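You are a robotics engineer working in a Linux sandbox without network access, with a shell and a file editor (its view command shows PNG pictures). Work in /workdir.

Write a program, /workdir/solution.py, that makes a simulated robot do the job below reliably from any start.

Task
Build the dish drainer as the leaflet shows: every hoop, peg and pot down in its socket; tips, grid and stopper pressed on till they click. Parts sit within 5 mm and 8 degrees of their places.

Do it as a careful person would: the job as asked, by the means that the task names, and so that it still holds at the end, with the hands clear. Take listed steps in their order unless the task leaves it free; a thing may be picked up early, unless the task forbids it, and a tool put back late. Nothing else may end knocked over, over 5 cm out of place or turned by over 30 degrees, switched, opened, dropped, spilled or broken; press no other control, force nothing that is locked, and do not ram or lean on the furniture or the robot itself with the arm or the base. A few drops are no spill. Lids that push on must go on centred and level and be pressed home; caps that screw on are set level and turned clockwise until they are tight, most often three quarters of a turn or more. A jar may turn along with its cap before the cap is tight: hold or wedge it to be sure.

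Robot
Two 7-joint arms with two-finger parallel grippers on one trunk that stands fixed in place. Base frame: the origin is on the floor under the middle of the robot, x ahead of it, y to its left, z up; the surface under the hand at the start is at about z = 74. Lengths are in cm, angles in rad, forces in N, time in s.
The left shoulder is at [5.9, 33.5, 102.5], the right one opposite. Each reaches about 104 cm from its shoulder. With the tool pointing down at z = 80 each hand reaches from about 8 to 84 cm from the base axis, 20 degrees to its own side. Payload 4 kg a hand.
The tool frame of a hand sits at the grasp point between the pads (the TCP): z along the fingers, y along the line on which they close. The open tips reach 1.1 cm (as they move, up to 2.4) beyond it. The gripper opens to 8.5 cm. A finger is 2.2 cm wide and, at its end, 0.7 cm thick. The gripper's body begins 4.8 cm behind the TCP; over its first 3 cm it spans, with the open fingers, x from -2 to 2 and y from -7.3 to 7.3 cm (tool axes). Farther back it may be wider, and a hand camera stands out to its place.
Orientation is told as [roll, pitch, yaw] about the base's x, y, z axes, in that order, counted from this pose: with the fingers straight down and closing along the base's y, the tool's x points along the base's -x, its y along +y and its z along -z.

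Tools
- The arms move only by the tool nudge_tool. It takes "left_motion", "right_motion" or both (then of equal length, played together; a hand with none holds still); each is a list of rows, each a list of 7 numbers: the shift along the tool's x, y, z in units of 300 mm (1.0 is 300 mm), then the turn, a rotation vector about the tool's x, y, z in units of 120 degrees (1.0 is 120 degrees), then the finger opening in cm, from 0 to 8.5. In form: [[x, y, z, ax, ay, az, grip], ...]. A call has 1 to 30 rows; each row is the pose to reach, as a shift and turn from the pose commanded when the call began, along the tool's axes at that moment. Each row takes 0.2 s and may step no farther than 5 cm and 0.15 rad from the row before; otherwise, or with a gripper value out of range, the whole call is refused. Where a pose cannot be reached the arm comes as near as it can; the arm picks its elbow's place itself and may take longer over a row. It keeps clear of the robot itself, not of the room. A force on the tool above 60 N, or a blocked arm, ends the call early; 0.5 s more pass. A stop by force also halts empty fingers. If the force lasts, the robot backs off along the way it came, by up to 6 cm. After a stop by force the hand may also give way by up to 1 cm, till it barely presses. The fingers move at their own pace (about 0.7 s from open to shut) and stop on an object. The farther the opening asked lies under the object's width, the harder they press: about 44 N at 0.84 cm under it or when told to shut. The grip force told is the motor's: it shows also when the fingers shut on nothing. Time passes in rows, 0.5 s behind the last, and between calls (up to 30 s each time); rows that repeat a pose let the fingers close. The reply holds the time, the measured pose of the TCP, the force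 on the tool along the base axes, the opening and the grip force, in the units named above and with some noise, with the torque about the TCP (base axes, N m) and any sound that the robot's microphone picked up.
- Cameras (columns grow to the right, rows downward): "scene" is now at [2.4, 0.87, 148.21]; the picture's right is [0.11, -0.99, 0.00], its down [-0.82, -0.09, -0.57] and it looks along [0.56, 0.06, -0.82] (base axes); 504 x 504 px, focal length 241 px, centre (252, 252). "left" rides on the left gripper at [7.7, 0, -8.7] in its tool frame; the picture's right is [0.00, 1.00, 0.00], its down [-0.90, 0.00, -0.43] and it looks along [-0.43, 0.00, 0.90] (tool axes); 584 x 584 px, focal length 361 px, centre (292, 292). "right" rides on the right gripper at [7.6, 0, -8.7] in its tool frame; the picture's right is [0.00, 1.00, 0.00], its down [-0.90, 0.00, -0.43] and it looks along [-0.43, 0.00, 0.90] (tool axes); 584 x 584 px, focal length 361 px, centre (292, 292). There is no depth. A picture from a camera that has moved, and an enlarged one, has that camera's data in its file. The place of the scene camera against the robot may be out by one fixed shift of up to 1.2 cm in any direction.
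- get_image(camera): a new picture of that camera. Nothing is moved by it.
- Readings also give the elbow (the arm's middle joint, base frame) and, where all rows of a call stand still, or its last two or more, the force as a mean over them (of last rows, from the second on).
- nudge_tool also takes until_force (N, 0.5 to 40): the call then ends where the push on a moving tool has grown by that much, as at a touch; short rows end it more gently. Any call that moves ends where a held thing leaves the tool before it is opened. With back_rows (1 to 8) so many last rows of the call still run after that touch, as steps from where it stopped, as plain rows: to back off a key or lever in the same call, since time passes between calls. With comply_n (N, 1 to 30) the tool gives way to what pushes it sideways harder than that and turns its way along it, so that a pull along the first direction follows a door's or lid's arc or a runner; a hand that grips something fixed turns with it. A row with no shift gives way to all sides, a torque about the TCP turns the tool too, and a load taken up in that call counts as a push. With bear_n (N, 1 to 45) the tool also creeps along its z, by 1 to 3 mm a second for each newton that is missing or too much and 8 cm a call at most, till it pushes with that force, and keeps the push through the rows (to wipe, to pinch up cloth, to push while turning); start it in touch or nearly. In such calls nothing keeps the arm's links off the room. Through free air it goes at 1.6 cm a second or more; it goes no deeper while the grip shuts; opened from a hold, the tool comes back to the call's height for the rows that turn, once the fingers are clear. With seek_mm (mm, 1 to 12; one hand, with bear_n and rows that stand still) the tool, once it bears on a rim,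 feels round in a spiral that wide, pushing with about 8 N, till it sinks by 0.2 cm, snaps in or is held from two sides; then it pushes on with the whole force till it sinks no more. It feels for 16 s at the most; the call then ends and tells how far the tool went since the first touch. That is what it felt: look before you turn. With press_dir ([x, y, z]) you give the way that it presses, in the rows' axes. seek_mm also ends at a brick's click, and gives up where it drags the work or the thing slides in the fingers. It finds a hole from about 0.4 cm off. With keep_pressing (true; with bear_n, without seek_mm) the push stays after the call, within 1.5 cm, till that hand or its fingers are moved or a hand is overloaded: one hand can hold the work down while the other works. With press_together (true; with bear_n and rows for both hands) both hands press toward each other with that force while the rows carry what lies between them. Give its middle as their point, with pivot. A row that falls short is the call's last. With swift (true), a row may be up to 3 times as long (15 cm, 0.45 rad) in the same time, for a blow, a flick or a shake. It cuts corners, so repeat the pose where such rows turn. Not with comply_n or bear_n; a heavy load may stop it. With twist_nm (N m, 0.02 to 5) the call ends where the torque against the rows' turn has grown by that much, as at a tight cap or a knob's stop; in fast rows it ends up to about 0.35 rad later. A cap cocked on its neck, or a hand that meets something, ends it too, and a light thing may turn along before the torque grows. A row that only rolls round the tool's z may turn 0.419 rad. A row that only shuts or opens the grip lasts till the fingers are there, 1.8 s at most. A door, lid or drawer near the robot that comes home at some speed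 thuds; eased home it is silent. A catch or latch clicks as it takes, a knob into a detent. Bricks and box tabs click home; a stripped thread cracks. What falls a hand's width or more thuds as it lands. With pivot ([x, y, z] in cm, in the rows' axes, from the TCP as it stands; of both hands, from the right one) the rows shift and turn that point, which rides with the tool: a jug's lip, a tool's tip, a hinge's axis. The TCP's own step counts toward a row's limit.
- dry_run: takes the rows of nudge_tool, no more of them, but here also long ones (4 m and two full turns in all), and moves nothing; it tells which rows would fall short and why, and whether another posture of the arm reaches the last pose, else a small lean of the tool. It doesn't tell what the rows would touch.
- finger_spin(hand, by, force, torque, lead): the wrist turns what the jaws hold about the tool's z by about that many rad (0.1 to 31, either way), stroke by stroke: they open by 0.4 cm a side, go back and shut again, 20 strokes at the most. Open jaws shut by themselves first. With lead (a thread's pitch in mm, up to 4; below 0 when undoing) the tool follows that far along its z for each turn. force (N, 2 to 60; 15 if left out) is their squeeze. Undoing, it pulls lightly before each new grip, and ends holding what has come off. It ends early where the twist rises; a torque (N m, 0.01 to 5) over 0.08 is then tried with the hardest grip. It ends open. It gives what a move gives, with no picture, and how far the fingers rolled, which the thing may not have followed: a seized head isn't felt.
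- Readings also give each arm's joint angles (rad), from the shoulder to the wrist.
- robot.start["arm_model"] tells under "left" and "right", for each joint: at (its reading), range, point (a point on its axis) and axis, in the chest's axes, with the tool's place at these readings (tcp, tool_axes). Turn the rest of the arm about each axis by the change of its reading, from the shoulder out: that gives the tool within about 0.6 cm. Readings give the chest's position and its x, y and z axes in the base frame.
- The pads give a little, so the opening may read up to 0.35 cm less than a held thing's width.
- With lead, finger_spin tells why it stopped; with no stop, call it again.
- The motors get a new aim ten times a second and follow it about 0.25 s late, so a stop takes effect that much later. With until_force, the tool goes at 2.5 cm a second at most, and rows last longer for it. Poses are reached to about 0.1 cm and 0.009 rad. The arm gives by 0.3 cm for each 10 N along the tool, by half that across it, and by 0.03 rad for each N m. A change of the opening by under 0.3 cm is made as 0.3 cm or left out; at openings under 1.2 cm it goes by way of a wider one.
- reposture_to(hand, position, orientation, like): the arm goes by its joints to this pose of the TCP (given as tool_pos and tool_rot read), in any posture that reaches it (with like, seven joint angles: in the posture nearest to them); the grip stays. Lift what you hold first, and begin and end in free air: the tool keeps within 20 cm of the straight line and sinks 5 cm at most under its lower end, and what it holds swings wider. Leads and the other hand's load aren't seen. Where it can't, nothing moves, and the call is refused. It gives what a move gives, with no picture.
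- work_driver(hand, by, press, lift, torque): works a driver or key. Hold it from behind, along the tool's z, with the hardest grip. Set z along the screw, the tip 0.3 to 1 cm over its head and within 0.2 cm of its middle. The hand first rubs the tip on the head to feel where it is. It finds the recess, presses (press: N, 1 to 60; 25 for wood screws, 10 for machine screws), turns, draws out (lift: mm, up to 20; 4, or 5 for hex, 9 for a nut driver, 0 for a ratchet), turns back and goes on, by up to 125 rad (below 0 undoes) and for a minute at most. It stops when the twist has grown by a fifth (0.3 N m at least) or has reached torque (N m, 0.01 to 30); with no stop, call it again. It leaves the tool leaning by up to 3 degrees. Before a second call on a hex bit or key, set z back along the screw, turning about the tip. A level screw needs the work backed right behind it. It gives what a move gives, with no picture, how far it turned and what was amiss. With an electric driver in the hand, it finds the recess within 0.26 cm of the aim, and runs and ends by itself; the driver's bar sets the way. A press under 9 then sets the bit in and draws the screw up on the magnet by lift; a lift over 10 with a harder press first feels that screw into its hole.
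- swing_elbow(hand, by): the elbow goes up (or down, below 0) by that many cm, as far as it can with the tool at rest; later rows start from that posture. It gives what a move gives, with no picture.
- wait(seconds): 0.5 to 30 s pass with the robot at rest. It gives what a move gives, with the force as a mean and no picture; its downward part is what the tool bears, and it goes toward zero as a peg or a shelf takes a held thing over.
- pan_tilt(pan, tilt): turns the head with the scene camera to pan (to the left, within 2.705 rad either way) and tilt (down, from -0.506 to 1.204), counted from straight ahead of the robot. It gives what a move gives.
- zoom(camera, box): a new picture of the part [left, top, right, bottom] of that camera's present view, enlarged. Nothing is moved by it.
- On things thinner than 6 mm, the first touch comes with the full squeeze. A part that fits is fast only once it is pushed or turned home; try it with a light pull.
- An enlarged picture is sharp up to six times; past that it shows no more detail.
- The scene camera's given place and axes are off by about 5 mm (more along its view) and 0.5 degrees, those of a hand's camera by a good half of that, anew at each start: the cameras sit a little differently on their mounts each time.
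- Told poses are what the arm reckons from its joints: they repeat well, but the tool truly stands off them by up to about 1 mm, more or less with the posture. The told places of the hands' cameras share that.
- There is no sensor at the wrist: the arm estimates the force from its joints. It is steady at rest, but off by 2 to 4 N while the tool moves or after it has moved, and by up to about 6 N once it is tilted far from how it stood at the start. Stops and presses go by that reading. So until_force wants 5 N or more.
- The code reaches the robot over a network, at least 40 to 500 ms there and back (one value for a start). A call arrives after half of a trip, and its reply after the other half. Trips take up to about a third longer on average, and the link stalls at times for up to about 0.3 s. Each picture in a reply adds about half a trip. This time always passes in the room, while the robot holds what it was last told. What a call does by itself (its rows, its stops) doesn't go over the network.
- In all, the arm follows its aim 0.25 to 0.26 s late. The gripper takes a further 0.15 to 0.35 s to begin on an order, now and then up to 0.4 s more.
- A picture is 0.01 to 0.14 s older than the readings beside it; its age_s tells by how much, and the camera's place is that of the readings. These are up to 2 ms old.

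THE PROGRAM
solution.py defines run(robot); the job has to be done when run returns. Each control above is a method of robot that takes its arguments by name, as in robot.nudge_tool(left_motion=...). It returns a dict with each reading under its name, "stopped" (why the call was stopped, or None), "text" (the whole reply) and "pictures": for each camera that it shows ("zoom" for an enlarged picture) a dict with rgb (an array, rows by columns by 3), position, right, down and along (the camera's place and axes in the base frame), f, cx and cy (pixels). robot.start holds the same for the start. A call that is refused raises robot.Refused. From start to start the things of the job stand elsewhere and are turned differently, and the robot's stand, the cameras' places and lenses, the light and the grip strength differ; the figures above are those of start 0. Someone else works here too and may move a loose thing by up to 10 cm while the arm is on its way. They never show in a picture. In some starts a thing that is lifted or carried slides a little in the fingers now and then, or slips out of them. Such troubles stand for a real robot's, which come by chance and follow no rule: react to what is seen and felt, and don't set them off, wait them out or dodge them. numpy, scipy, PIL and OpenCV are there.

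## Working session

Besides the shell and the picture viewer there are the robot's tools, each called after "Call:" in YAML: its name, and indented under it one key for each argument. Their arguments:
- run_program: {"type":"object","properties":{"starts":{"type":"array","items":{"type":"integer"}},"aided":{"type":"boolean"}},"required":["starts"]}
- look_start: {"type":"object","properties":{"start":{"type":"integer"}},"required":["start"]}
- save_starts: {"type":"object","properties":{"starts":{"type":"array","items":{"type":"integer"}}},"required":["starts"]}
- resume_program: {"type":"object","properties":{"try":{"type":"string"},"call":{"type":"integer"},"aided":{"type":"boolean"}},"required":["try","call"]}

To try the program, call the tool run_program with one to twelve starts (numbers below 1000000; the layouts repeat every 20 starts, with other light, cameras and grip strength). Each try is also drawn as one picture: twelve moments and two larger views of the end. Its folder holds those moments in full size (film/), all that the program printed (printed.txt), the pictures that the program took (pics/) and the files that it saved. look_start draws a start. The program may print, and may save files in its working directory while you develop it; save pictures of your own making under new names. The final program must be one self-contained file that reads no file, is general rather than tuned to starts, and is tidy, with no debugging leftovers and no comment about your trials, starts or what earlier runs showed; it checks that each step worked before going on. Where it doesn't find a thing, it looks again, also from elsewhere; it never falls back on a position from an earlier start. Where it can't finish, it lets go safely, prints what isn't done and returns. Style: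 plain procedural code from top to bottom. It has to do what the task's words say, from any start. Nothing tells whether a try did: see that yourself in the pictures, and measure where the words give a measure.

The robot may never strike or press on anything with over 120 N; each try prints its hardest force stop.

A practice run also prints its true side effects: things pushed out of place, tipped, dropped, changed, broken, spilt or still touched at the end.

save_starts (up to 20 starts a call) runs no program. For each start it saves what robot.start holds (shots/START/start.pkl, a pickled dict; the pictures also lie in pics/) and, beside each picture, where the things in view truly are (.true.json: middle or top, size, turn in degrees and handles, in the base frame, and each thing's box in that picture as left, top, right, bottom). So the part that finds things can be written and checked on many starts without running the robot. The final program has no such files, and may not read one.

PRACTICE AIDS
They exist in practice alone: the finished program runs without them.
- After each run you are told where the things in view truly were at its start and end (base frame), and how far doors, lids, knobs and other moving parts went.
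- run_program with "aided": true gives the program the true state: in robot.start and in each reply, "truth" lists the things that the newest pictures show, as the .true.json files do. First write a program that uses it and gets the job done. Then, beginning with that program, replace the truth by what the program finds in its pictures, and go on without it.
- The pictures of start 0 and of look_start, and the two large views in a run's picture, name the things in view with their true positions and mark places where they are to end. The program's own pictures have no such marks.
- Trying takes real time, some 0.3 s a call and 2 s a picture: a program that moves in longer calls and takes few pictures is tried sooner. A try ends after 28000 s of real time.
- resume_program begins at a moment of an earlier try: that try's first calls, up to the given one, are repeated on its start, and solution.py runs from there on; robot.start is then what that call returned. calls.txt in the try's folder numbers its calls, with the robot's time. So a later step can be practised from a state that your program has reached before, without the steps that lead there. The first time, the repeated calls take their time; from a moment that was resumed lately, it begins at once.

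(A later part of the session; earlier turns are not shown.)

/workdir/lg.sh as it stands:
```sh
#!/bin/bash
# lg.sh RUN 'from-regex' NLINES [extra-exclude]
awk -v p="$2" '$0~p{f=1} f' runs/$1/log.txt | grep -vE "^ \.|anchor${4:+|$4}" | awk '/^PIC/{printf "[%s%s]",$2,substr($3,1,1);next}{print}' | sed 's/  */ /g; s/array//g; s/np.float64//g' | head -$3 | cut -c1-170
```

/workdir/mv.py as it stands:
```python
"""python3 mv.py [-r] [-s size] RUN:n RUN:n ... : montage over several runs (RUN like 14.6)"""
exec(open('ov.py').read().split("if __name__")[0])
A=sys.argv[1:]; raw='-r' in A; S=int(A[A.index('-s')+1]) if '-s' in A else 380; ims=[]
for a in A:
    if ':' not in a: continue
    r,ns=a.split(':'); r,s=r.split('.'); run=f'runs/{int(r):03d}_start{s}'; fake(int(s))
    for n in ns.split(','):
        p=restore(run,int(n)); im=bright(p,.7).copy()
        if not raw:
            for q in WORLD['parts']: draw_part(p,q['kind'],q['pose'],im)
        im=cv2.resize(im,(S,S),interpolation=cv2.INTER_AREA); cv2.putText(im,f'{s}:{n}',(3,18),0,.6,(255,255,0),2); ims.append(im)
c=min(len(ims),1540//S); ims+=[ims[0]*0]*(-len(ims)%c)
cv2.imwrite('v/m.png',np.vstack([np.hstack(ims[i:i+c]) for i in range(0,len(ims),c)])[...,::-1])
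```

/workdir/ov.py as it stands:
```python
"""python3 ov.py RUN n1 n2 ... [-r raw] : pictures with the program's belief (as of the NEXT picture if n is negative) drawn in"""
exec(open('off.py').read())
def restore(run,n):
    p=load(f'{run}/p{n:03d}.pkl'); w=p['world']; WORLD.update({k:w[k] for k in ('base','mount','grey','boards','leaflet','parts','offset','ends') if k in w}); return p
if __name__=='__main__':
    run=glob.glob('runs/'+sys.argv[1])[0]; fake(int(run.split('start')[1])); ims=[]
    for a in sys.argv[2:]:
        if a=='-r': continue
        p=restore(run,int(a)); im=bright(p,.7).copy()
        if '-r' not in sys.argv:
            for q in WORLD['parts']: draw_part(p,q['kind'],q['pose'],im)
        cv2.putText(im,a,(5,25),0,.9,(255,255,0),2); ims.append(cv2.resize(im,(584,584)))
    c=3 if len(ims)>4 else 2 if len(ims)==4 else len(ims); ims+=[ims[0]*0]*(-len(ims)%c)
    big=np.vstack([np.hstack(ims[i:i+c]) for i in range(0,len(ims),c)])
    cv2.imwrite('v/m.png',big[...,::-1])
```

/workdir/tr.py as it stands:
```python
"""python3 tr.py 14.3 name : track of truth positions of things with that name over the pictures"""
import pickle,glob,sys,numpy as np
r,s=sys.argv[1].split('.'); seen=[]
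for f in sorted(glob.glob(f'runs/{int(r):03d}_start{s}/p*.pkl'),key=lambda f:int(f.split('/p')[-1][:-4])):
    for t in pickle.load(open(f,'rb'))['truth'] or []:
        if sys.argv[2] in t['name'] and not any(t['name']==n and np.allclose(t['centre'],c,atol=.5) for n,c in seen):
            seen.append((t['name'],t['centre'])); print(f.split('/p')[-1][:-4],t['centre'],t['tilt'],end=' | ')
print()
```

```bash
cd /workdir; cat src/parts.py | sed -n 225,435p
```

```text
        votes = np.dstack([free * colour_map(picture, colour), free])
        for layer, z in zip(sums, zs):
            layer += sample(votes, project(picture, level_grid(xs, ys, z)))
    return sums[..., 0] / sums[..., 1]


@functools.lru_cache(None)
def probe_points(kind):
    """Points within the part, and points a little outside it."""
    pack = packed(part_solids(kind, np.eye(4)))
    points = np.random.default_rng(0).uniform([-4.5, -7, -1.5], [4.5, 7, HEIGHT[kind] + 1.5], (30000, 3))
    depth = distances(pack, points).min(0)
    return points[(depth < -0.25) & (depth > -0.9)][:40], points[(depth > 0.9) & (depth < 1.4)][:60]


def likely_places(kind, mode, pictures, around=None):
    """Yields the poses worth trying at each place where the colours suggest the part, the likeliest place first."""
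    cell, pad, small = 0.5, 20, HEIGHT[kind] < 3
    low, high = ([15, WORLD["ends"][0]], [90, WORLD["ends"][1]]) if around is None else (around - 5, around + 5)
    xs, ys = (np.arange(low[k] - pad * cell, high[k] + pad * cell, cell) for k in (0, 1))
    zs = TABLE + 0.25 + np.arange(0, max(HEIGHT[kind], 5.3 * (not small)) + (5 if mode == "anyhow" else 1.5), cell)
    volume = colour_volume(pictures, COLOUR[kind], xs, ys, zs) ** 2
    grid = level_grid(xs[pad:-pad], ys[pad:-pad], TABLE)
    inner, outer = probe_points(kind)
    frames = [resting(kind, rotation, (0, 0), lift) for rotation in trial_rotations(kind, mode)
              for lift in ((0.4, 1.8) if mode == "anyhow" else (0.4,))]
    maps = []
    for frame in frames:
        shell = apply(frame, outer)
        shell = shell[(shell[:, 2] > 0.4) & (shell[:, 2] < zs[-1] - TABLE)]
        means = [sum(volume[min(k, len(zs) - 1), pad + i:i - pad, pad + j:j - pad]
                     for i, j, k in np.round((points - [0, 0, 0.25]) / cell).astype(int).tolist()) / len(points)
                 for points in (apply(frame, inner), shell)]
        maps.append(means[0] - 0.8 * means[1])
    maps = np.array(maps) * (table_margin(grid) > 0)
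    for ghost in [place for ghost_kind, place in WORLD["ghosts"] if ghost_kind == kind and around is None]:
        maps[:, np.linalg.norm((grid - ghost)[..., :2], axis=-1) < 3] = 0
    while maps.max() > 0.05:
        _, i, j = np.unravel_index(maps.argmax(), maps.shape)
        near = np.linalg.norm(grid - grid[i, j], axis=-1) < (1.6 if small or kind == "peg" else 3.0)
        scores, cells = maps[:, near].max(1), maps[:, near].argmax(1)
        chosen = [n for n in np.argsort(-scores) if small or scores[n] > 0.7 * scores.max()]
        if DEBUG: note("   place", kind, mode, round(float(scores.max()), 2), grid[i, j])
        yield [shifted(frames[n], grid[near][cells[n]]) for n in chosen[:18 if small or mode == "anyhow" else 4]]
        maps[:, near] = 0


def stands_in_holder(kind, frame):
    return ("hoop" in kind or kind == "peg") and tilt_of(frame) < 0.3


def best_of(fits):
    return max(fits, key=lambda fit: fit[0], default=(0.0, None))


def rest_pose(kind, mode, pictures, frames):
    """The best fit among the part's ways of resting that start from these poses, as (score, pose)."""
    middle = middle_of(kind, frames[0])
    views = blockers([picture for picture in pictures if in_frame(picture, project(picture, middle), -20)])
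    fixtures, anyhow = packed(fixture_solids()), mode == "anyhow"
    unsure = {TABLE + BOARD_TOP} if len(WORLD["boards"]) < 2 else set()

    def hovering(frame):
        return 0.0 if stands_in_holder(kind, frame) else distances(fixtures, apply(frame, SURFACE[kind])).min()

    def fitted(frame, rise, lean, reaches, strictness=0.4):
        prior = belief(frame, [2, 2, rise], [lean, lean, 0.5], pivot=middle_of(kind, frame))
        frame = fit_part(kind, views, prior, reaches)
        score, weight = match(kind, views, frame)
        score = score * min(1.0, weight / 0.6) - strictness * ramp(abs(hovering(frame)) - 0.8 * len(unsure), 0.15, 0.9)
        hollow = hollowness(kind, views, frame) if kind in MOUTH and score > 0.2 else 0.0
        if "pot" in kind and hollow + 0.3 * frame[2, 2] < 0:
            frame, hollow = frame @ pose([0, 0, HEIGHT[kind]], FINGERS_DOWN), -hollow
        return score + 0.08 * hollow, frame

    rough = [fitted(frame, *((1.0, 0.2, (1.2, 0.8, 0.5)) if anyhow else (0.4, 0.02, (0.9, 0.5))), 0.0) for frame in frames]
    fits = []
    for score, frame in sorted(rough, key=lambda fit: -fit[0])[:3]:
        tilt = min(np.radians(RESTS[kind]), key=lambda rest: abs(rest - tilt_of(frame)))
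        rotation = turn(unit(np.cross(UP, frame[:3, 2])) * (tilt - tilt_of(frame))) @ frame[:3, :3]
        middle = middle_of(kind, frame)
        floors = set(floor_height(box_round(middle, np.ptp(apply(frame, SURFACE[kind]), axis=0) / 2 + 0.5)))
        for floor in {TABLE + BOARD_TOP} if stands_in_holder(kind, frame) else floors | unsure:
            fits.append(fitted(resting(kind, rotation, middle, floor), 0.02, 0.003, (0.5, 0.3, 0.2)))
        if anyhow or score > 0.15 and (max(floors) > TABLE or unsure) and not stands_in_holder(kind, frame):
            score, frame = fitted(frame, 0.5, 0.6, (0.7, 0.5, 0.3, 0.3), 0.1)
            fits += [(score - 0.12, frame)] * anyhow
            for _ in range(2):
                score, frame = fitted(shifted(frame, -hovering(frame) * UP * (not unsure)), 0.06, 0.1, (0.3, 0.2))
            lean = max(np.abs(np.radians(RESTS[kind]) - tilt_of(frame)).min(), abs(frame[2, 1]) * ("hoop" in kind))
            if lean > (0.2 if kind in ("tip", "stopper") else 0.07):
                fits.append((score - 0.02, frame))
    return best_of([fit for fit in fits if not taken(kind, fit[1])])


def taken(kind, frame):
    """Whether a part at this pose would be inside a known one."""
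    solids = [solid for part in WORLD["parts"] for solid in part_solids(part["kind"], part["pose"])]
    return bool(solids) and np.mean(distances(packed(solids), apply(frame, probe_points(kind)[0])).min(0) < 0) > 0.3


def new_part(kind, frame):
    return dict(kind=kind, pose=frame, place=None, clicked=False, failures=0)


def missing(kind):
    return COUNTS[kind] - sum(part["kind"] == kind for part in WORLD["parts"])


def search(kind, mode, pictures):
    """Adds the missing parts of the kind that the pictures show to the known ones."""
    fits = []
    for frames in itertools.islice(likely_places(kind, mode, pictures), missing(kind) + 5):
        fits.append(rest_pose(kind, mode, pictures, frames))
        if fits[-1][1] is not None: note("  fit", kind, round(fits[-1][0], 2), middle_of(kind, fits[-1][1]), round(np.degrees(tilt_of(fits[-1][1]))))
        if sum(score > SURE[COLOUR[kind]] - 0.05 for score, _ in fits) >= missing(kind):
            break
    for score, frame in sorted(fits, key=lambda fit: -fit[0]):
        if score > SURE[COLOUR[kind]] - 0.23 and missing(kind) and not taken(kind, frame):
            WORLD["parts"].append(new_part(kind, frame))


def take_stock(pictures):
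    """Forgets the loose parts that the pictures do not bear out, and looks for all that are missing."""
    for part in [part for part in WORLD["parts"] if part["place"] is None]:
        views = blockers(pictures, part)
        frame = fit_part(part["kind"], views, belief(part["pose"], [0.3, 0.3, 0.02], [0.01] * 3), (0.5, 0.3))
        score, weight = match(part["kind"], views, frame)
        if weight > 0.5 and score < 0.35:
            note("  gone", part["kind"], middle_of(part["kind"], frame), round(score, 2))
            forget(part)
    for kind, mode in SEARCH_ORDER:
        if missing(kind):
            search(kind, mode, pictures)
            find_boards()


def seated_parts():
    return [part for part in WORLD["parts"] if part["place"] is not None]


def forget(part):
    WORLD["parts"] = [other for other in WORLD["parts"] if other is not part]


# ---------------------------------------------------------------- table, leaflet and boards

def note_grey(picture):
    """Takes the colour of the base's floor as this camera's grey."""
    floor = level_grid(np.arange(-14.0, 8), np.array([-4.0, -3, 3, 4, 5]), BASE_FLOOR).reshape(-1, 3)
    WORLD["grey"][picture["camera"]] = np.median(sample(tone(picture), project(picture, apply(WORLD["base"], floor))), 0)


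def find_table(pictures):
    """Maps how far each place is from the table's edge, and from anything that is not bare wood."""
    grid = level_grid(np.arange(0.0, 100), np.arange(-110.0, 110), TABLE)
    wood = np.zeros(grid.shape[:2])
    for picture in pictures:
        pixels = project(picture, grid)
        seen = sample(colour_map(picture, "wood") * (1 - cover(picture, picture["arms"])), pixels)
        wood = np.maximum(wood, seen * in_frame(picture, pixels))
    wood = cv2.morphologyEx((wood > 0.5).astype(np.uint8), cv2.MORPH_OPEN, np.ones((3, 3)))
    _, labels, sizes, _ = cv2.connectedComponentsWithStats(wood)
    top = np.zeros_like(wood)
    large = wood * (sizes[labels, 4] > 0.15 * sizes[1:, 4].max())
    cv2.fillConvexPoly(top, cv2.convexHull(cv2.findNonZero(large)), 1)
    WORLD["table"] = np.dstack([cv2.distanceTransform(np.pad(mask, 1), cv2.DIST_L2, 5)[1:-1, 1:-1]
                                for mask in (top, wood & top)])
    WORLD["ends"] = grid[0, np.flatnonzero(top.mean(0) > 0.3)[[0, -1]], 1]
    note("table ends", WORLD["ends"])


def table_margin(points, layer=0):
    return sample(WORLD["table"], np.asarray(points)[..., 1::-1] + [110.5, 0.5])[..., layer]


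def find_leaflet(picture):
    """The pose of the leaflet's lower edge, from its pale margin against the table and the wall."""
    paleness = tone(picture) @ np.float32([0.5, -1, -1])
    along = np.linspace(-1, 1, 25)
    edge = np.r_[np.c_[21 * along, 0 * along], np.c_[21.1 + 0 * along, 15 + 14 * along],
                 np.c_[-21.1 + 0 * along, 15 + 14 * along]]
    inwards = np.repeat([[0, 1.0], [-1, 0], [1, 0]], 25, axis=0)
    places = level_grid(WORLD["base"][0, 3] + np.arange(12, 40, 0.6), np.arange(-30, 40, 0.6), TABLE)
    best = (0.08, None)
    for angle in np.arange(-0.4, 0.41, 0.02):
        frame = pose(rotation=yawed(angle)) @ LEAFLET_LEAN
        inner, outer = (sample(paleness, project(picture, places[:, :, None] + apply(
            frame, np.c_[np.zeros(75), edge + depth * inwards]))) for depth in (0.45, -0.9))
        score = np.clip(inner - outer, -0.2, 0.3).mean(-1)
        if score.max() > best[0]:
            best = (score.max(), pose(places.reshape(-1, 3)[score.argmax()], yawed(angle)))
    note("leaflet", best[0], best[1] is not None and (best[1][:2, 3], np.arctan2(best[1][1, 0], best[1][0, 0])))
    return best[1]


def find_boards():
    """Places the two boards under the hoops and pegs that stand in them."""
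    standing = [part for part in WORLD["parts"] if part["place"] is None and stands_in_holder(part["kind"], part["pose"])]
    hoops = [part["pose"] for part in standing if "hoop" in part["kind"]]
    pegs = sorted((part["pose"][:3, 3] for part in standing if part["kind"] == "peg"), key=lambda foot: foot[0])
    if len(hoops) >= 5:
        way = sum(frame[:3, 1] * np.sign(frame[0, 1]) for frame in hoops)
        rotation = yawed(np.arctan2(way[1], way[0]))
        feet = np.array([frame[:3, 3] for frame in hoops]) @ rotation
        middle = rotation @ (feet.min(0) + feet.max(0)) / 2
        WORLD["boards"]["hoops"] = pose([*middle[:2], TABLE], rotation), HOOP_HOLDERS
    if len(pegs) == 3:
        way = unit(pegs[2] - pegs[0])
        middle = np.mean(pegs, 0) - PEG_HOLDERS[1][0] * way
        WORLD["boards"]["pegs"] = pose([*middle[:2], TABLE], yawed(np.arctan2(way[1], way[0]))), PEG_HOLDERS
```

```bash
cd /workdir; sed -n '509,545p' runs/020_start61/log.txt | sed -E 's/ q \[[^]]*\]//' | cut -c1-230
```

```text
== ('tall hoop', 2) 2 615.8
 . 618.1 l [ 52.58  27.79 103.73] e [-0.07 -0.11 -0.  ] [ 9. -2.  3.] F [0.6, 1.0, 0.4] op 2.8   
MOVED low hoop [51.3 27.4 79. ] [array([45.8, 38.3, 78.9]), array([31. , 30.4, 78.9]), array([46. , 30.8, 78.9])]
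MOVED low hoop [37.5 18.6 78.8] [array([45.8, 38.3, 78.9]), array([31. , 30.4, 78.9]), array([46. , 30.8, 78.9])]
MOVED low hoop [49.7 19.4 79. ] [array([45.8, 38.3, 78.9]), array([31. , 30.4, 78.9]), array([46. , 30.8, 78.9])]
PIC 127 left
 . 621.2 l [ 52.67  12.21 103.55] e [-0.04 -0.11 -0.23] [7. 1. 2.] F [-0.6, -0.5, 1.8] op 2.8   
PIC 128 left
PIC 129 scene
examined tall hoop [0.18, 0.23, 0.27, 0.71] [50.87 22.72 79.02] 135 T [-0.13  0.12 -0.08] tilt 135/134
 . 624.8 l [ 53.31  14.64 100.43] e [-0.06 -0.06 -0.12] [7. 1. 2.] F [-0.4, 0.9, 1.1] op 2.8   
PIC 130 left
 . 627.9 l [ 53.25  30.27 100.49] e [-0.06  0.   -0.01] [-1.  0. -0.] F [1.7, -1.3, 0.7] op 2.8   
PIC 131 left
PIC 132 scene
examined tall hoop [0.7, 0.23] [50.9  22.7  79.04] 135 T [-0.1   0.1  -0.06] tilt 135/134
way ('left', True, 4.1, 'lean', array([55., 25.]), 'to', 105)
 . 640.4 l [57.58 30.16 85.78] e [-0.03  0.02 -0.04] [ 3.  1. -1.] F [-1.6, -1.0, 0.5] op 2.21   
PIC 133 left
before grasp tall hoop [-0.02 -0.21 -0.02] 0.6 0.97 T [-0.1  -0.08 -0.05] tilt 134/134
 . 641.5 l [57.22 28.32 82.67] e [-0.05  0.04 -0.03] [ 2. -4.  3.] F [1.8, -0.7, -0.2] op 2.21   
 . 643.4 l [56.97 26.96 81.58] e [1.08 3.35 2.39] [ 2. -5.  4.] F [2.8, 0.9, 1.1] op 2.21 {'until_force': 9} row 7 (left hand): the force on the tool changed by as much as w 
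 . 644.5 l [57.8  30.05 83.95] e [-0.09 -0.02  0.03] [ 1.  1. -2.] F [0.0, -2.6, -0.4] op 2.21   
missed tall hoop 4.249228906079582 2.21
 . 646.5 l [ 51.75  31.47 100.25] e [-0.02  0.    0.15] [ 2.  2. -2.] F [-0.3, -1.1, -1.6] op 2.21   
MOVED low hoop [50.6 25.5 79. ] [array([45.8, 38.3, 78.9]), array([31. , 30.4, 78.9]), array([46. , 30.8, 78.9])]
PIC 134 left
 . 649.0 l [ 52.68  22.44 100.42] e [ 0.04 -0.04  0.04] [-0.  6.  1.] F [1.2, -1.6, 1.4] op 2.21   
 . 651.4 l [ 53.35  14.45 100.65] e [-0.06 -0.05  0.06] [-2.  2. -6.] F [-0.2, -0.4, 1.2] op 2.21   
PIC 135 left
PIC 136 scene
examined tall hoop [0.6, 0.2, 0.23, 0.58, 0.31] [50.14 21.62 78.63] 135 T [-0.16  0.32 -0.47] tilt 135/134
SHOVE ('left', array([50.71, 27.47, 77.6 ]), array([-0. , -3.8,  0. ]))
 . 658.5 l [51.66 25.67 85.3 ] e [ 0.95 -1.81  4.7 ] [  1. -36.  65.] F [-1.1, 0.5, 4.2] op 0.0  row 12 (left hand): the force on the tool passed its limit at 74 
== ('tall hoop', 2) 3 658.5
 . 660.7 l [48.97 11.89 99.57] e [ 0.04 -0.07 -0.17] [ 3.  2. -2.] F [0.5, -1.2, 0.3] op 0.0   
PIC 137 left
```

```bash
cd /workdir; cat src/shapes.py | sed -n 95,195p
```

```text
def gripper_solids(opening):
    """Fingers, links, body, wrist and, last, the camera, in the tool frame."""
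    w, tip = opening / 2, finger_length(opening)
    solids = []
    for s in (-1, 1):
        solids += [block([-1.1, s * w, tip - 3.75], [1.1, s * (w + 0.75), tip]),
                   block([-1.1, s * (w + 0.75), tip - 3.75], [1.1, s * (w + 1.5), tip - 1.7]),
                   block([-1.4, s * (w + 0.2), tip - 4.4], [1.4, s * (w + 2.3), tip - 3.75]),
                   block([-1.95, s * (w + 0.2), -4.8], [1.95, s * (w + 3.1), tip - 4.4])]
    near, far = max(w + 3.1, 4.8), max(w + 2.8, 6.0)
    return solids + [block([-1.95, -near, -6.3], [1.95, near, -4.8]),
                     block([-1.95, -far, -10.5], [1.95, far, -6.3]),
                     block([-3.9, -3.9, -25], [3.9, 3.9, -7.8], 3.9),
                     block([-5.5, -5.5, -36], [5.5, 5.5, -25], 5.5),
                     block([-5.7, -1.4, -13.3], [-3, 1.4, -8.3]),
                     block([3, -4.5, -19], [7.6, 4.5, -13.5]),
                     block([4.5, -1.4, -13.5], [9.8, 1.4, -7.7])]


def robot_solids(hand, tool, opening, elbow):
    wrist = apply(tool, [0, 0, -WRIST])
    return ([piece_solid(rod(SHOULDER[hand], elbow, 6.0)), piece_solid(rod(elbow, wrist, 5.5))]
            + placed(tool, gripper_solids(opening)))


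def arm_solids(hand):
    return robot_solids(hand, tool_pose(hand), reading(hand, "opening"), reading(hand, "elbow"))


def part_solids(kind, frame):
    return placed(frame, [piece_solid(piece) for piece in PIECES[kind]])


def middle_of(kind, frame):
    return apply(frame, [0, 0, HEIGHT[kind] / 2])


def lowest(kind, frame):
    return apply(frame, np.concatenate(CLOUDS[kind]))[:, 2].min()


def tilt_of(frame):
    return np.arccos(np.clip(frame[2, 2], -1, 1))


def fixture_solids():
    """The base with its sockets, the table, the boards and the leaflet."""
    table = block([-50, -150, TABLE - 10], [200, 150, TABLE])
    if WORLD["base"] is None:
        return [table]
    solids = [block([*-BASE_HALF, 0], [*BASE_HALF, BASE_FLOOR], 1.5)]
    for s in (-1, 1):
        solids += [block([-BASE_HALF[0] + 1, s * BASE_HALF[1], 0], [BASE_HALF[0] - 1, s * (BASE_HALF[1] - 0.4), 1.5]),
                   block([s * BASE_HALF[0], -BASE_HALF[1] + 1, 0], [s * (BASE_HALF[0] - 0.4), BASE_HALF[1] - 1, 1.5])]
    for name, ((x, y, z), _, r) in SOCKETS.items():
        if name[0] == "ring":
            wall = [block([r - 0.48, -0.75, 0], [r - 0.03, 0.75, z])]
            solids += [placed(pose([x, y, 0], yawed(k * np.pi / 6)), wall)[0] for k in range(12)]
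        else:
            solids.append(block([x - r, y - r, 0], [x + r, y + r, z], r))
    solids = placed(WORLD["base"], solids) + [table]
    for frame, holders in WORLD["boards"].values():
        solids += placed(frame, [block([*-BOARD_HALF, 0], [*BOARD_HALF, BOARD_TOP], 1.0)]
                         + [block([x - r, y - r, 0], [x + r, y + r, 2.4], r) for x, y, r in holders])
    return solids + leaflet_solids()


def leaflet_solids():
    if WORLD["leaflet"] is None:
        return []
    return (placed(WORLD["leaflet"] @ LEAFLET_LEAN, [block([-0.4, -21.5, 0], [1.5, 21.5, 30.5])])
            + placed(WORLD["leaflet"], [block([0, -21.5, 0], [16, 21.5, 1])]))


def scene_solids(leave_out=None):
    """Everything known to stand on the table."""
    return fixture_solids() + [solid for part in WORLD["parts"] if part is not leave_out
                               for solid in part_solids(part["kind"], part["pose"])]


def floor_height(points):
    """Height of the table, a board or the base's floor under these points."""
    heights = np.full(np.shape(points)[:-1], TABLE)
    plates = [(frame, BOARD_HALF, BOARD_TOP) for frame, _ in WORLD["boards"].values()]
    for frame, half, top in plates + [(WORLD["base"], BASE_HALF, BASE_FLOOR)]:
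        heights[(np.abs(apply(inverse(frame), points)[..., :2]) < half).all(-1)] = TABLE + top
    return heights


def surface_points(half, radius, spacing):
    """Points all over a solid's surface, in its own frame."""
    size = half + [radius, radius, 0]
    counts = np.ceil(2 * size / spacing).astype(int) + 1
    grid = np.stack(np.meshgrid(*(np.linspace(-1, 1, count) for count in counts), indexing="ij"), -1).reshape(-1, 3)
    points = grid[np.abs(grid).max(1) > 0.999] * size
    core = np.clip(points[:, :2], -half[:2], half[:2])
    out = points[:, :2] - core
    points[:, :2] = core + out * np.minimum(1, radius / (np.linalg.norm(out, axis=1, keepdims=True) + 1e-9))
    return points
```

```bash
cd /workdir; sed -n '347,392p' runs/020_start61/log.txt | sed -E 's/ q \[[^]]*\]//; s/\[array.*//' | cut -c1-200; python3 tr.py 20.61 'drainer base' | head -20
```

```text
== ('tall hoop', 1) 2 393.3
 . 395.7 l [ 41.9   57.55 100.02] e [-0.03 -0.05  0.03] [ 4. -6. -4.] F [0.1, -0.6, 1.2] op 2.83   
PIC 91 left
 . 398.2 l [38.56 65.59 99.99] e [0.   0.04 0.01] [ 1. -1. -1.] F [0.3, -1.4, 1.7] op 2.83   
 . 400.4 l [35.92 71.77 99.92] e [-0.02  0.02 -0.05] [-4. -3. -2.] F [-0.6, -0.9, -0.4] op 2.83   
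PIC 92 left
PIC 93 scene
examined tall hoop [0.09, 0.26, 0.31, 0.59, 0.31] [33.99 67.57 76.86] 67 T [-0.11 -0.03  0.06] tilt 67/68
 . 405.7 l [43.   69.39 98.28] e [ 0.01 -0.04 -0.  ] [ 1. -1.  0.] F [0.6, -0.2, 0.5] op 2.83   
PIC 94 left
 . 408.2 l [36.91 55.2  96.56] e [ 0.    0.01 -0.  ] [-1. -3. -5.] F [0.8, 0.8, 0.9] op 2.83   
PIC 95 left
PIC 96 scene
examined tall hoop [0.24, 0.21, 0.27, 0.65, 0.65] [33.96 67.57 76.82] 68 T [-0.14 -0.03  0.02] tilt 68/68
way ('left', False, 5.7, 'lean', array([28., 40.]), 'to', 0)
 . 414.4 l [36.73 65.32 91.88] e [-0.   -0.02 -0.  ] [-2. -2.  4.] F [-0.1, -0.1, 0.6] op 2.24   
 . 417.2 l [36.52 73.82 88.01] e [-0.06  0.04  0.03] [ 1. -3.  7.] F [0.0, -0.6, 0.2] op 2.24   
PIC 97 left
before grasp tall hoop [ 0.07  0.06 -0.06] 0.74 0.9 T [-0.08  0.    0.01] tilt 67/68
 . 418.6 l [37.82 70.23 83.03] e [-0.08 -0.06 -0.01] [-1.  7. -4.] F [0.1, -0.9, -0.3] op 2.24   
 . 420.8 l [37.88 70.25 80.49] e [-0.02 -0.04  1.57] [-1.  7. -2.] F [-0.7, 0.0, 2.0] op 2.24 {'until_force': 9} row 8 (left hand): the force on the tool changed by as much as w 
 . 422.0 l [37.9  70.28 84.51] e [0.02 0.03 0.02] [ 1. -2. -1.] F [0.0, -1.1, -0.9] op 2.24   
missed tall hoop 1.568542784108459 2.24
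== ('tall hoop', 1) 3 422.0
 . 424.5 l [38.96 59.56 98.21] e [-0.12  0.02  0.  ] [ 4. -5.  6.] F [0.0, 0.7, 0.9] op 2.24   
PIC 98 left
 . 427.0 l [41.44 64.25 98.11] e [-0.05 -0.04 -0.01] [ 1.  0. -1.] F [-1.0, -0.5, 2.2] op 2.24   
 . 429.4 l [43.59 68.49 97.99] e [-0.08 -0.01 -0.05] [-2. -6.  3.] F [-1.5, -1.3, 3.5] op 2.24   
PIC 99 left
PIC 100 scene
examined tall hoop [0.3, 0.18, 0.28, 0.69] [34.04 67.58 76.81] 68 T [-0.06 -0.02  0.01] tilt 68/68
way ('left', False, 6.6, 'lean', array([28., 40.]), 'to', 0)
 . 434.7 l [34.86 70.44 92.09] e [-0.06 -0.02  0.01] [ 2. -1. -2.] F [-0.2, -1.7, 1.2] op 2.24   
 . 437.0 l [27.97 72.03 87.28] e [ 0.03  0.   -0.04] [-1. -3.  5.] F [0.3, -0.6, 0.7] op 2.24   
PIC 101 left
before grasp tall hoop [ 0.03  0.09 -0.06] 0.86 0.9 T [-0.05  0.04  0.  ] tilt 67/68
 . 438.3 l [29.1  68.49 82.99] e [-0.07  0.01 -0.02] [-1. -7.  1.] F [-0.4, 0.0, 0.8] op 2.24   
 . 441.1 l [29.2  68.49 78.24] e [ 0.03  0.01 -0.04] [-3.  3. -1.] F [0.2, -0.3, 0.5] op 2.24 {'until_force': 9}  
 . 442.6 l [29.2  68.49 78.23] e [ 0.03  0.01 -0.04] [-2.  2.  1.] F [0.1, -0.3, 0.5] op 1.23   
 . 444.0 l [29.14 68.47 81.27] e [-0.04 -0.02  0.01] [-0.  2. -1.] F [-0.1, -0.9, -1.4] op 1.23   
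 . 447.3 l [49.82 53.2  84.86] e [0.   0.05 0.08] [ 3. -2. -4.] F [-1.1, -0.6, 1.4] op 1.23   
 . 450.3 l [56.65 36.21 84.79] e [ 0.02 -0.09  0.  ] [ 2. -2.  1.] F [0.2, -0.1, 1.8] op 1.23   
 . 453.2 l [45.89 19.26 90.19] e [ 0.07  0.34 -0.1 ] [16. -2.  5.] F [1.6, 5.9, 0.9] op 1.23   
 . 456.2 l [35.21  8.09 86.23] e [-0.01 -0.1   0.03] [-7. -0.  3.] F [-0.1, 0.2, 1.1] op 1.23   
MOVED drainer base [35.5 -2.5 75.3] 
MOVED low hoop [45.7 26.7 79. ] 
001 [36.9, 3.4, 75.3] 0 | 060 [37.4, 0.1, 75.3] 0 | 087 [36.5, -1.2, 75.3] 0 | 102 [35.5, -2.5, 75.3] 0 | 173 [33.9, -4.8, 75.3] 0 | 180 [30.7, -9.1, 75.3] 0 | 
```

```bash
cd /workdir; awk '/PIC 5[0-9] /{f=1} /PIC 63 /{f=0} f' runs/020_start61/log.txt | tail -42 | sed -E 's/ q \[[^]]*\]//; s/\[array.*//' | cut -c1-200; python3 mv.py -s 500 20.61:57,59,60,61
```

```text
PIC 52 left
before grasp tall hoop [0.04 0.01 0.02] 0.83 1.0 T [-0.07 -0.01 -0.05] tilt 28/28
 . 188.3 l [31.43 29.95 87.52] e [-0.03 -0.01  0.02] [ 7.  1. -3.] F [0.3, 0.2, -0.2] op 2.27   
 . 190.2 l [31.41 29.96 85.64] e [-0.05  0.    1.14] [-2. -1. -3.] F [0.6, -2.2, 1.7] op 2.27 {'until_force': 9} row 6 (left hand): the force on the tool changed by as much as w 
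 . 191.3 l [31.49 30.05 89.62] e [ 0.08  0.09 -0.02] [ 1. -2.  1.] F [-0.4, -1.5, 0.4] op 2.27   
missed tall hoop 1.139894602163821 2.27
== ('tall hoop', 0) 2 191.3
 . 193.1 l [38.31 30.86 99.97] e [ 0.05  0.04 -0.  ] [-3.  1.  7.] F [-0.1, -1.2, 0.2] op 2.27   
PIC 53 left
 . 196.6 l [35.91 19.97 99.71] e [ 0.05  0.   -0.02] [ 2. -2.  6.] F [-0.4, 0.1, 0.5] op 2.27   
PIC 54 left
PIC 55 scene
examined tall hoop [0.17, 0.6, 0.62, 0.6, 0.32] [30.93 25.13 76.04] 76 T [-0.07 -0.07  0.24] tilt 76/76
 . 201.3 l [35.74 17.36 97.38] e [-0.02  0.02  0.01] [ 4. -0.  5.] F [-0.8, 0.1, 1.8] op 2.27   
PIC 56 left
 . 203.6 l [34.67 27.89 96.4 ] e [ 0.02 -0.01 -0.03] [-2. -2.  1.] F [-2.0, -2.3, 2.1] op 2.27   
 . 205.9 l [33.67 37.14 95.6 ] e [-0. -0.  0.] [-3.  2.  0.] F [0.7, -1.0, 0.0] op 2.27   
PIC 57 left
PIC 58 scene
examined tall hoop [0.57, 0.6, 0.31, 0.57, 0.29] [30.94 25.22 75.84] 75 T [-0.06  0.02  0.04] tilt 75/76
way ('left', False, 5.9, 'lean', array([45., 30.]), 'to', 0)
 . 212.9 l [34.98 33.63 85.62] e [ 0.08  0.01 -0.01] [-1.  4.  2.] F [0.1, -1.2, -0.5] op 2.27   
PIC 59 left
before grasp tall hoop [0.04 0.04 0.01] 0.58 0.88 T [-0.03  0.07  0.04] tilt 75/76
 . 214.3 l [35.36 28.25 81.05] e [ 0.07  0.18 -0.04] [ 1. -0. -1.] F [0.8, 3.2, -0.3] op 2.32   
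 . 215.9 l [35.22 28.13 79.56] e [-0.07  0.06  1.63] [-1. -0. -1.] F [-0.4, -1.8, 0.9] op 2.27 {'until_force': 9} row 6 (left hand): the force on the tool changed by as much as w 
 . 217.1 l [35.26 28.05 83.58] e [ 0.04 -0.08  0.02] [ 2. -1.  1.] F [-0.5, -0.3, -0.5] op 2.27   
missed tall hoop 1.6270445471741368 2.27
== ('tall hoop', 0) 3 217.1
  elbow left [  7.91 -13.53   4.33] [ 2.41 -3.55  0.36] 2.0 [ 0.   -0.04 -0.04] 
 . 221.7 l [ 35.05  38.14 101.14] e [ 0.04 -0.08  0.05] [ 2. -0. -0.] F [-0.5, -0.5, 0.6] op 2.27   
MOVED drainer base [37.4  0.1 75.3] 
MOVED low hoop [29.4 18.9 76.9] 
MOVED low hoop [45.3 24.1 79. ] 
PIC 60 left
 . 224.0 l [ 33.84  48.31 100.1 ] e [-0.01  0.02 -0.04] [ 3.  0. -3.] F [0.3, -0.9, -0.4] op 2.27   
 . 226.9 l [32.87 56.95 99.38] e [ 0.04 -0.18  0.08] [-3.  3. -3.] F [0.0, -0.8, -2.3] op 2.27   
PIC 61 left
PIC 62 scene
examined tall hoop [0.04, 0.48, 0.06, 0.57, 0.34] [32.01 41.5  80.48] 5 T [-0.09  0.1  -0.12] tilt 5/6
 . 232.6 l [ 34.88  44.83 100.22] e [ 0.   -0.1  -0.01] [-1.  2. -0.] F [-0.9, -0.8, 0.0] op 2.27   
 . 234.7 l [ 36.72  34.24 101.02] e [ 0.06 -0.05  0.  ] [ 0. -0.  2.] F [0.2, 1.4, 1.3] op 2.27   
```

View /workdir/v/m.png

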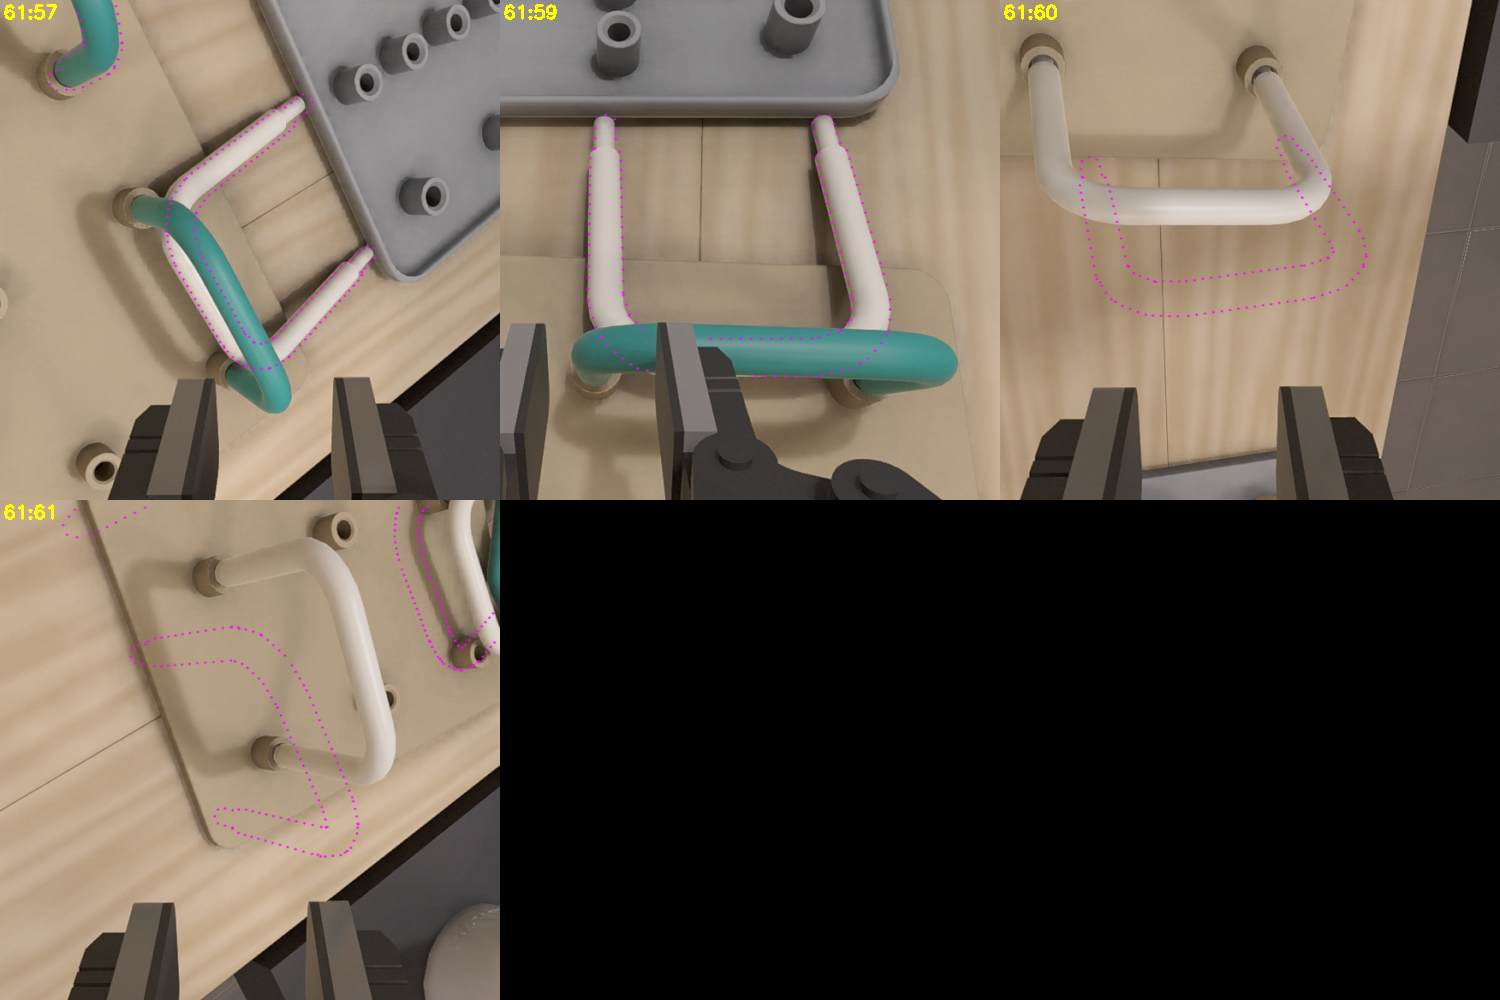

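```bash
cd /workdir; ./lg.sh 020_start61 'LOST' 30 '^ \. ' | cut -c1-170; python3 tr.py 20.61 'low hoop' | head -c 900; ls runs/020_start61/p04*.pkl | head -3
```

```text
LOST tall hoop [35.75 26.58 88.05]
== ('tall hoop', 0) 1 155.5
hunt tall hoop [35.75 26.58 88.05]
[36s][37s][38s][39s][40s][41s][42s][43s][44s][45s]base [0.1, 0.44] 17
 gone low hoop [30.78 30.11 78.87] 0.2
 fit low hoop 0.19 [30.7 30.03 78.89] 0
 fit low hoop 0.27 [23.61 26.48 78.88] 0
 fit low hoop 0.15 [32.3 27.45 78.88] 0
 fit low hoop 0.1 [30.57 32.99 78.88] 0
 fit low hoop 0.06 [28.91 26.62 78.89] 0
 fit low hoop 0.11 [39.08 27.95 78.88] 0
 fit tall hoop 0.42 [31.27 28.6 80.53] 0
 fit tall hoop 0.29 [24.15 25.77 80.53] 0
 fit tall hoop 0.17 [31.06 30.71 80.54] 0
 fit tall hoop 0.18 [29.95 25.96 80.53] 0
 fit tall hoop 0.21 [35. 25.57 80.53] 0
 fit tall hoop 0.29 [24.14 25.75 80.53] 0
 fit low hoop 0.19 [30.7 30.03 78.89] 0
 fit low hoop 0.27 [23.61 26.48 78.88] 0
 fit low hoop 0.15 [32.3 27.45 78.88] 0
 fit low hoop 0.1 [30.57 32.99 78.88] 0
 fit low hoop 0.06 [28.91 26.62 78.89] 0
 fit low hoop 0.11 [39.08 27.95 78.88] 0
 fit tall hoop 0.29 [32.99 28.02 75.45] 90
 fit tall hoop 0.31 [34.13 28.72 75.43] 90
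 fit tall hoop 0.26 [33.7 37.7 75.41] 90
 fit tall hoop 0.29 [24.15 25.77 80.53] 0
 fit tall hoop 0.23 [33.39 37.68 75.42] 90
 fit tall hoop 0.17 [29.91 32.06 80.54] 0
[46l][47l][48s]examined tall hoop [0.07, 0.22, 0.14, 0.8] [31.25 27.18 79.24] 28 T [-0.05 -0.02 -0.06] tilt 28/28
001 [45.8, 38.3, 78.9] 0 | 001 [31.0, 30.4, 78.9] 0 | 001 [46.0, 30.8, 78.9] 0 | 060 [46.1, 31.6, 79.0] 6 | 060 [29.4, 18.9, 76.9] 111 | 060 [45.3, 24.1, 79.0] 6 | 087 [46.2, 28.2, 79.0] 6 | 087 [28.6, 17.7, 76.8] 109 | 087 [44.8, 21.5, 79.0] 6 | 102 [45.7, 26.7, 79.0] 6 | 102 [27.7, 16.7, 76.8] 109 | 102 [44.0, 20.1, 79.0] 6 | 127 [51.3, 27.4, 79.0] 6 | 127 [37.5, 18.6, 78.8] 180 | 127 [49.7, 19.4, 79.0] 5 | 134 [50.6, 25.5, 79.0] 5 | 134 [36.9, 18.3, 78.8] 180 | 134 [48.9, 18.2, 79.0] 6 | 155 [50.8, 26.1, 79.0] 6 | 169 [36.2, 18.4, 78.8] 180 | 169 [48.3, 17.8, 79.0] 6 | 173 [49.1, 23.1, 79.0] 5 | 173 [34.7, 17.3, 78.8] 180 | 173 [46.7, 16.0, 79.0] 6 | 180 [46.8, 18.6, 79.0] 6 | 180 [31.6, 15.5, 78.8] 180 | 180 [43.1, 12.0, 79.0] 6 | 190 [46.3, 20.5, 78.9] 0 | 190 [31.1, 16.6, 78.8] 180 | 190 [42.9, 13.8, 78.9] 0 | 194 [46.1, 21.3, 79.0] 5 | 202 [30.6, 17.2, 78.8] 180 | 202 [42.2, 14.8,runs/020_start61/p040.pkl
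runs/020_start61/p041.pkl
runs/020_start61/p042.pkl
```

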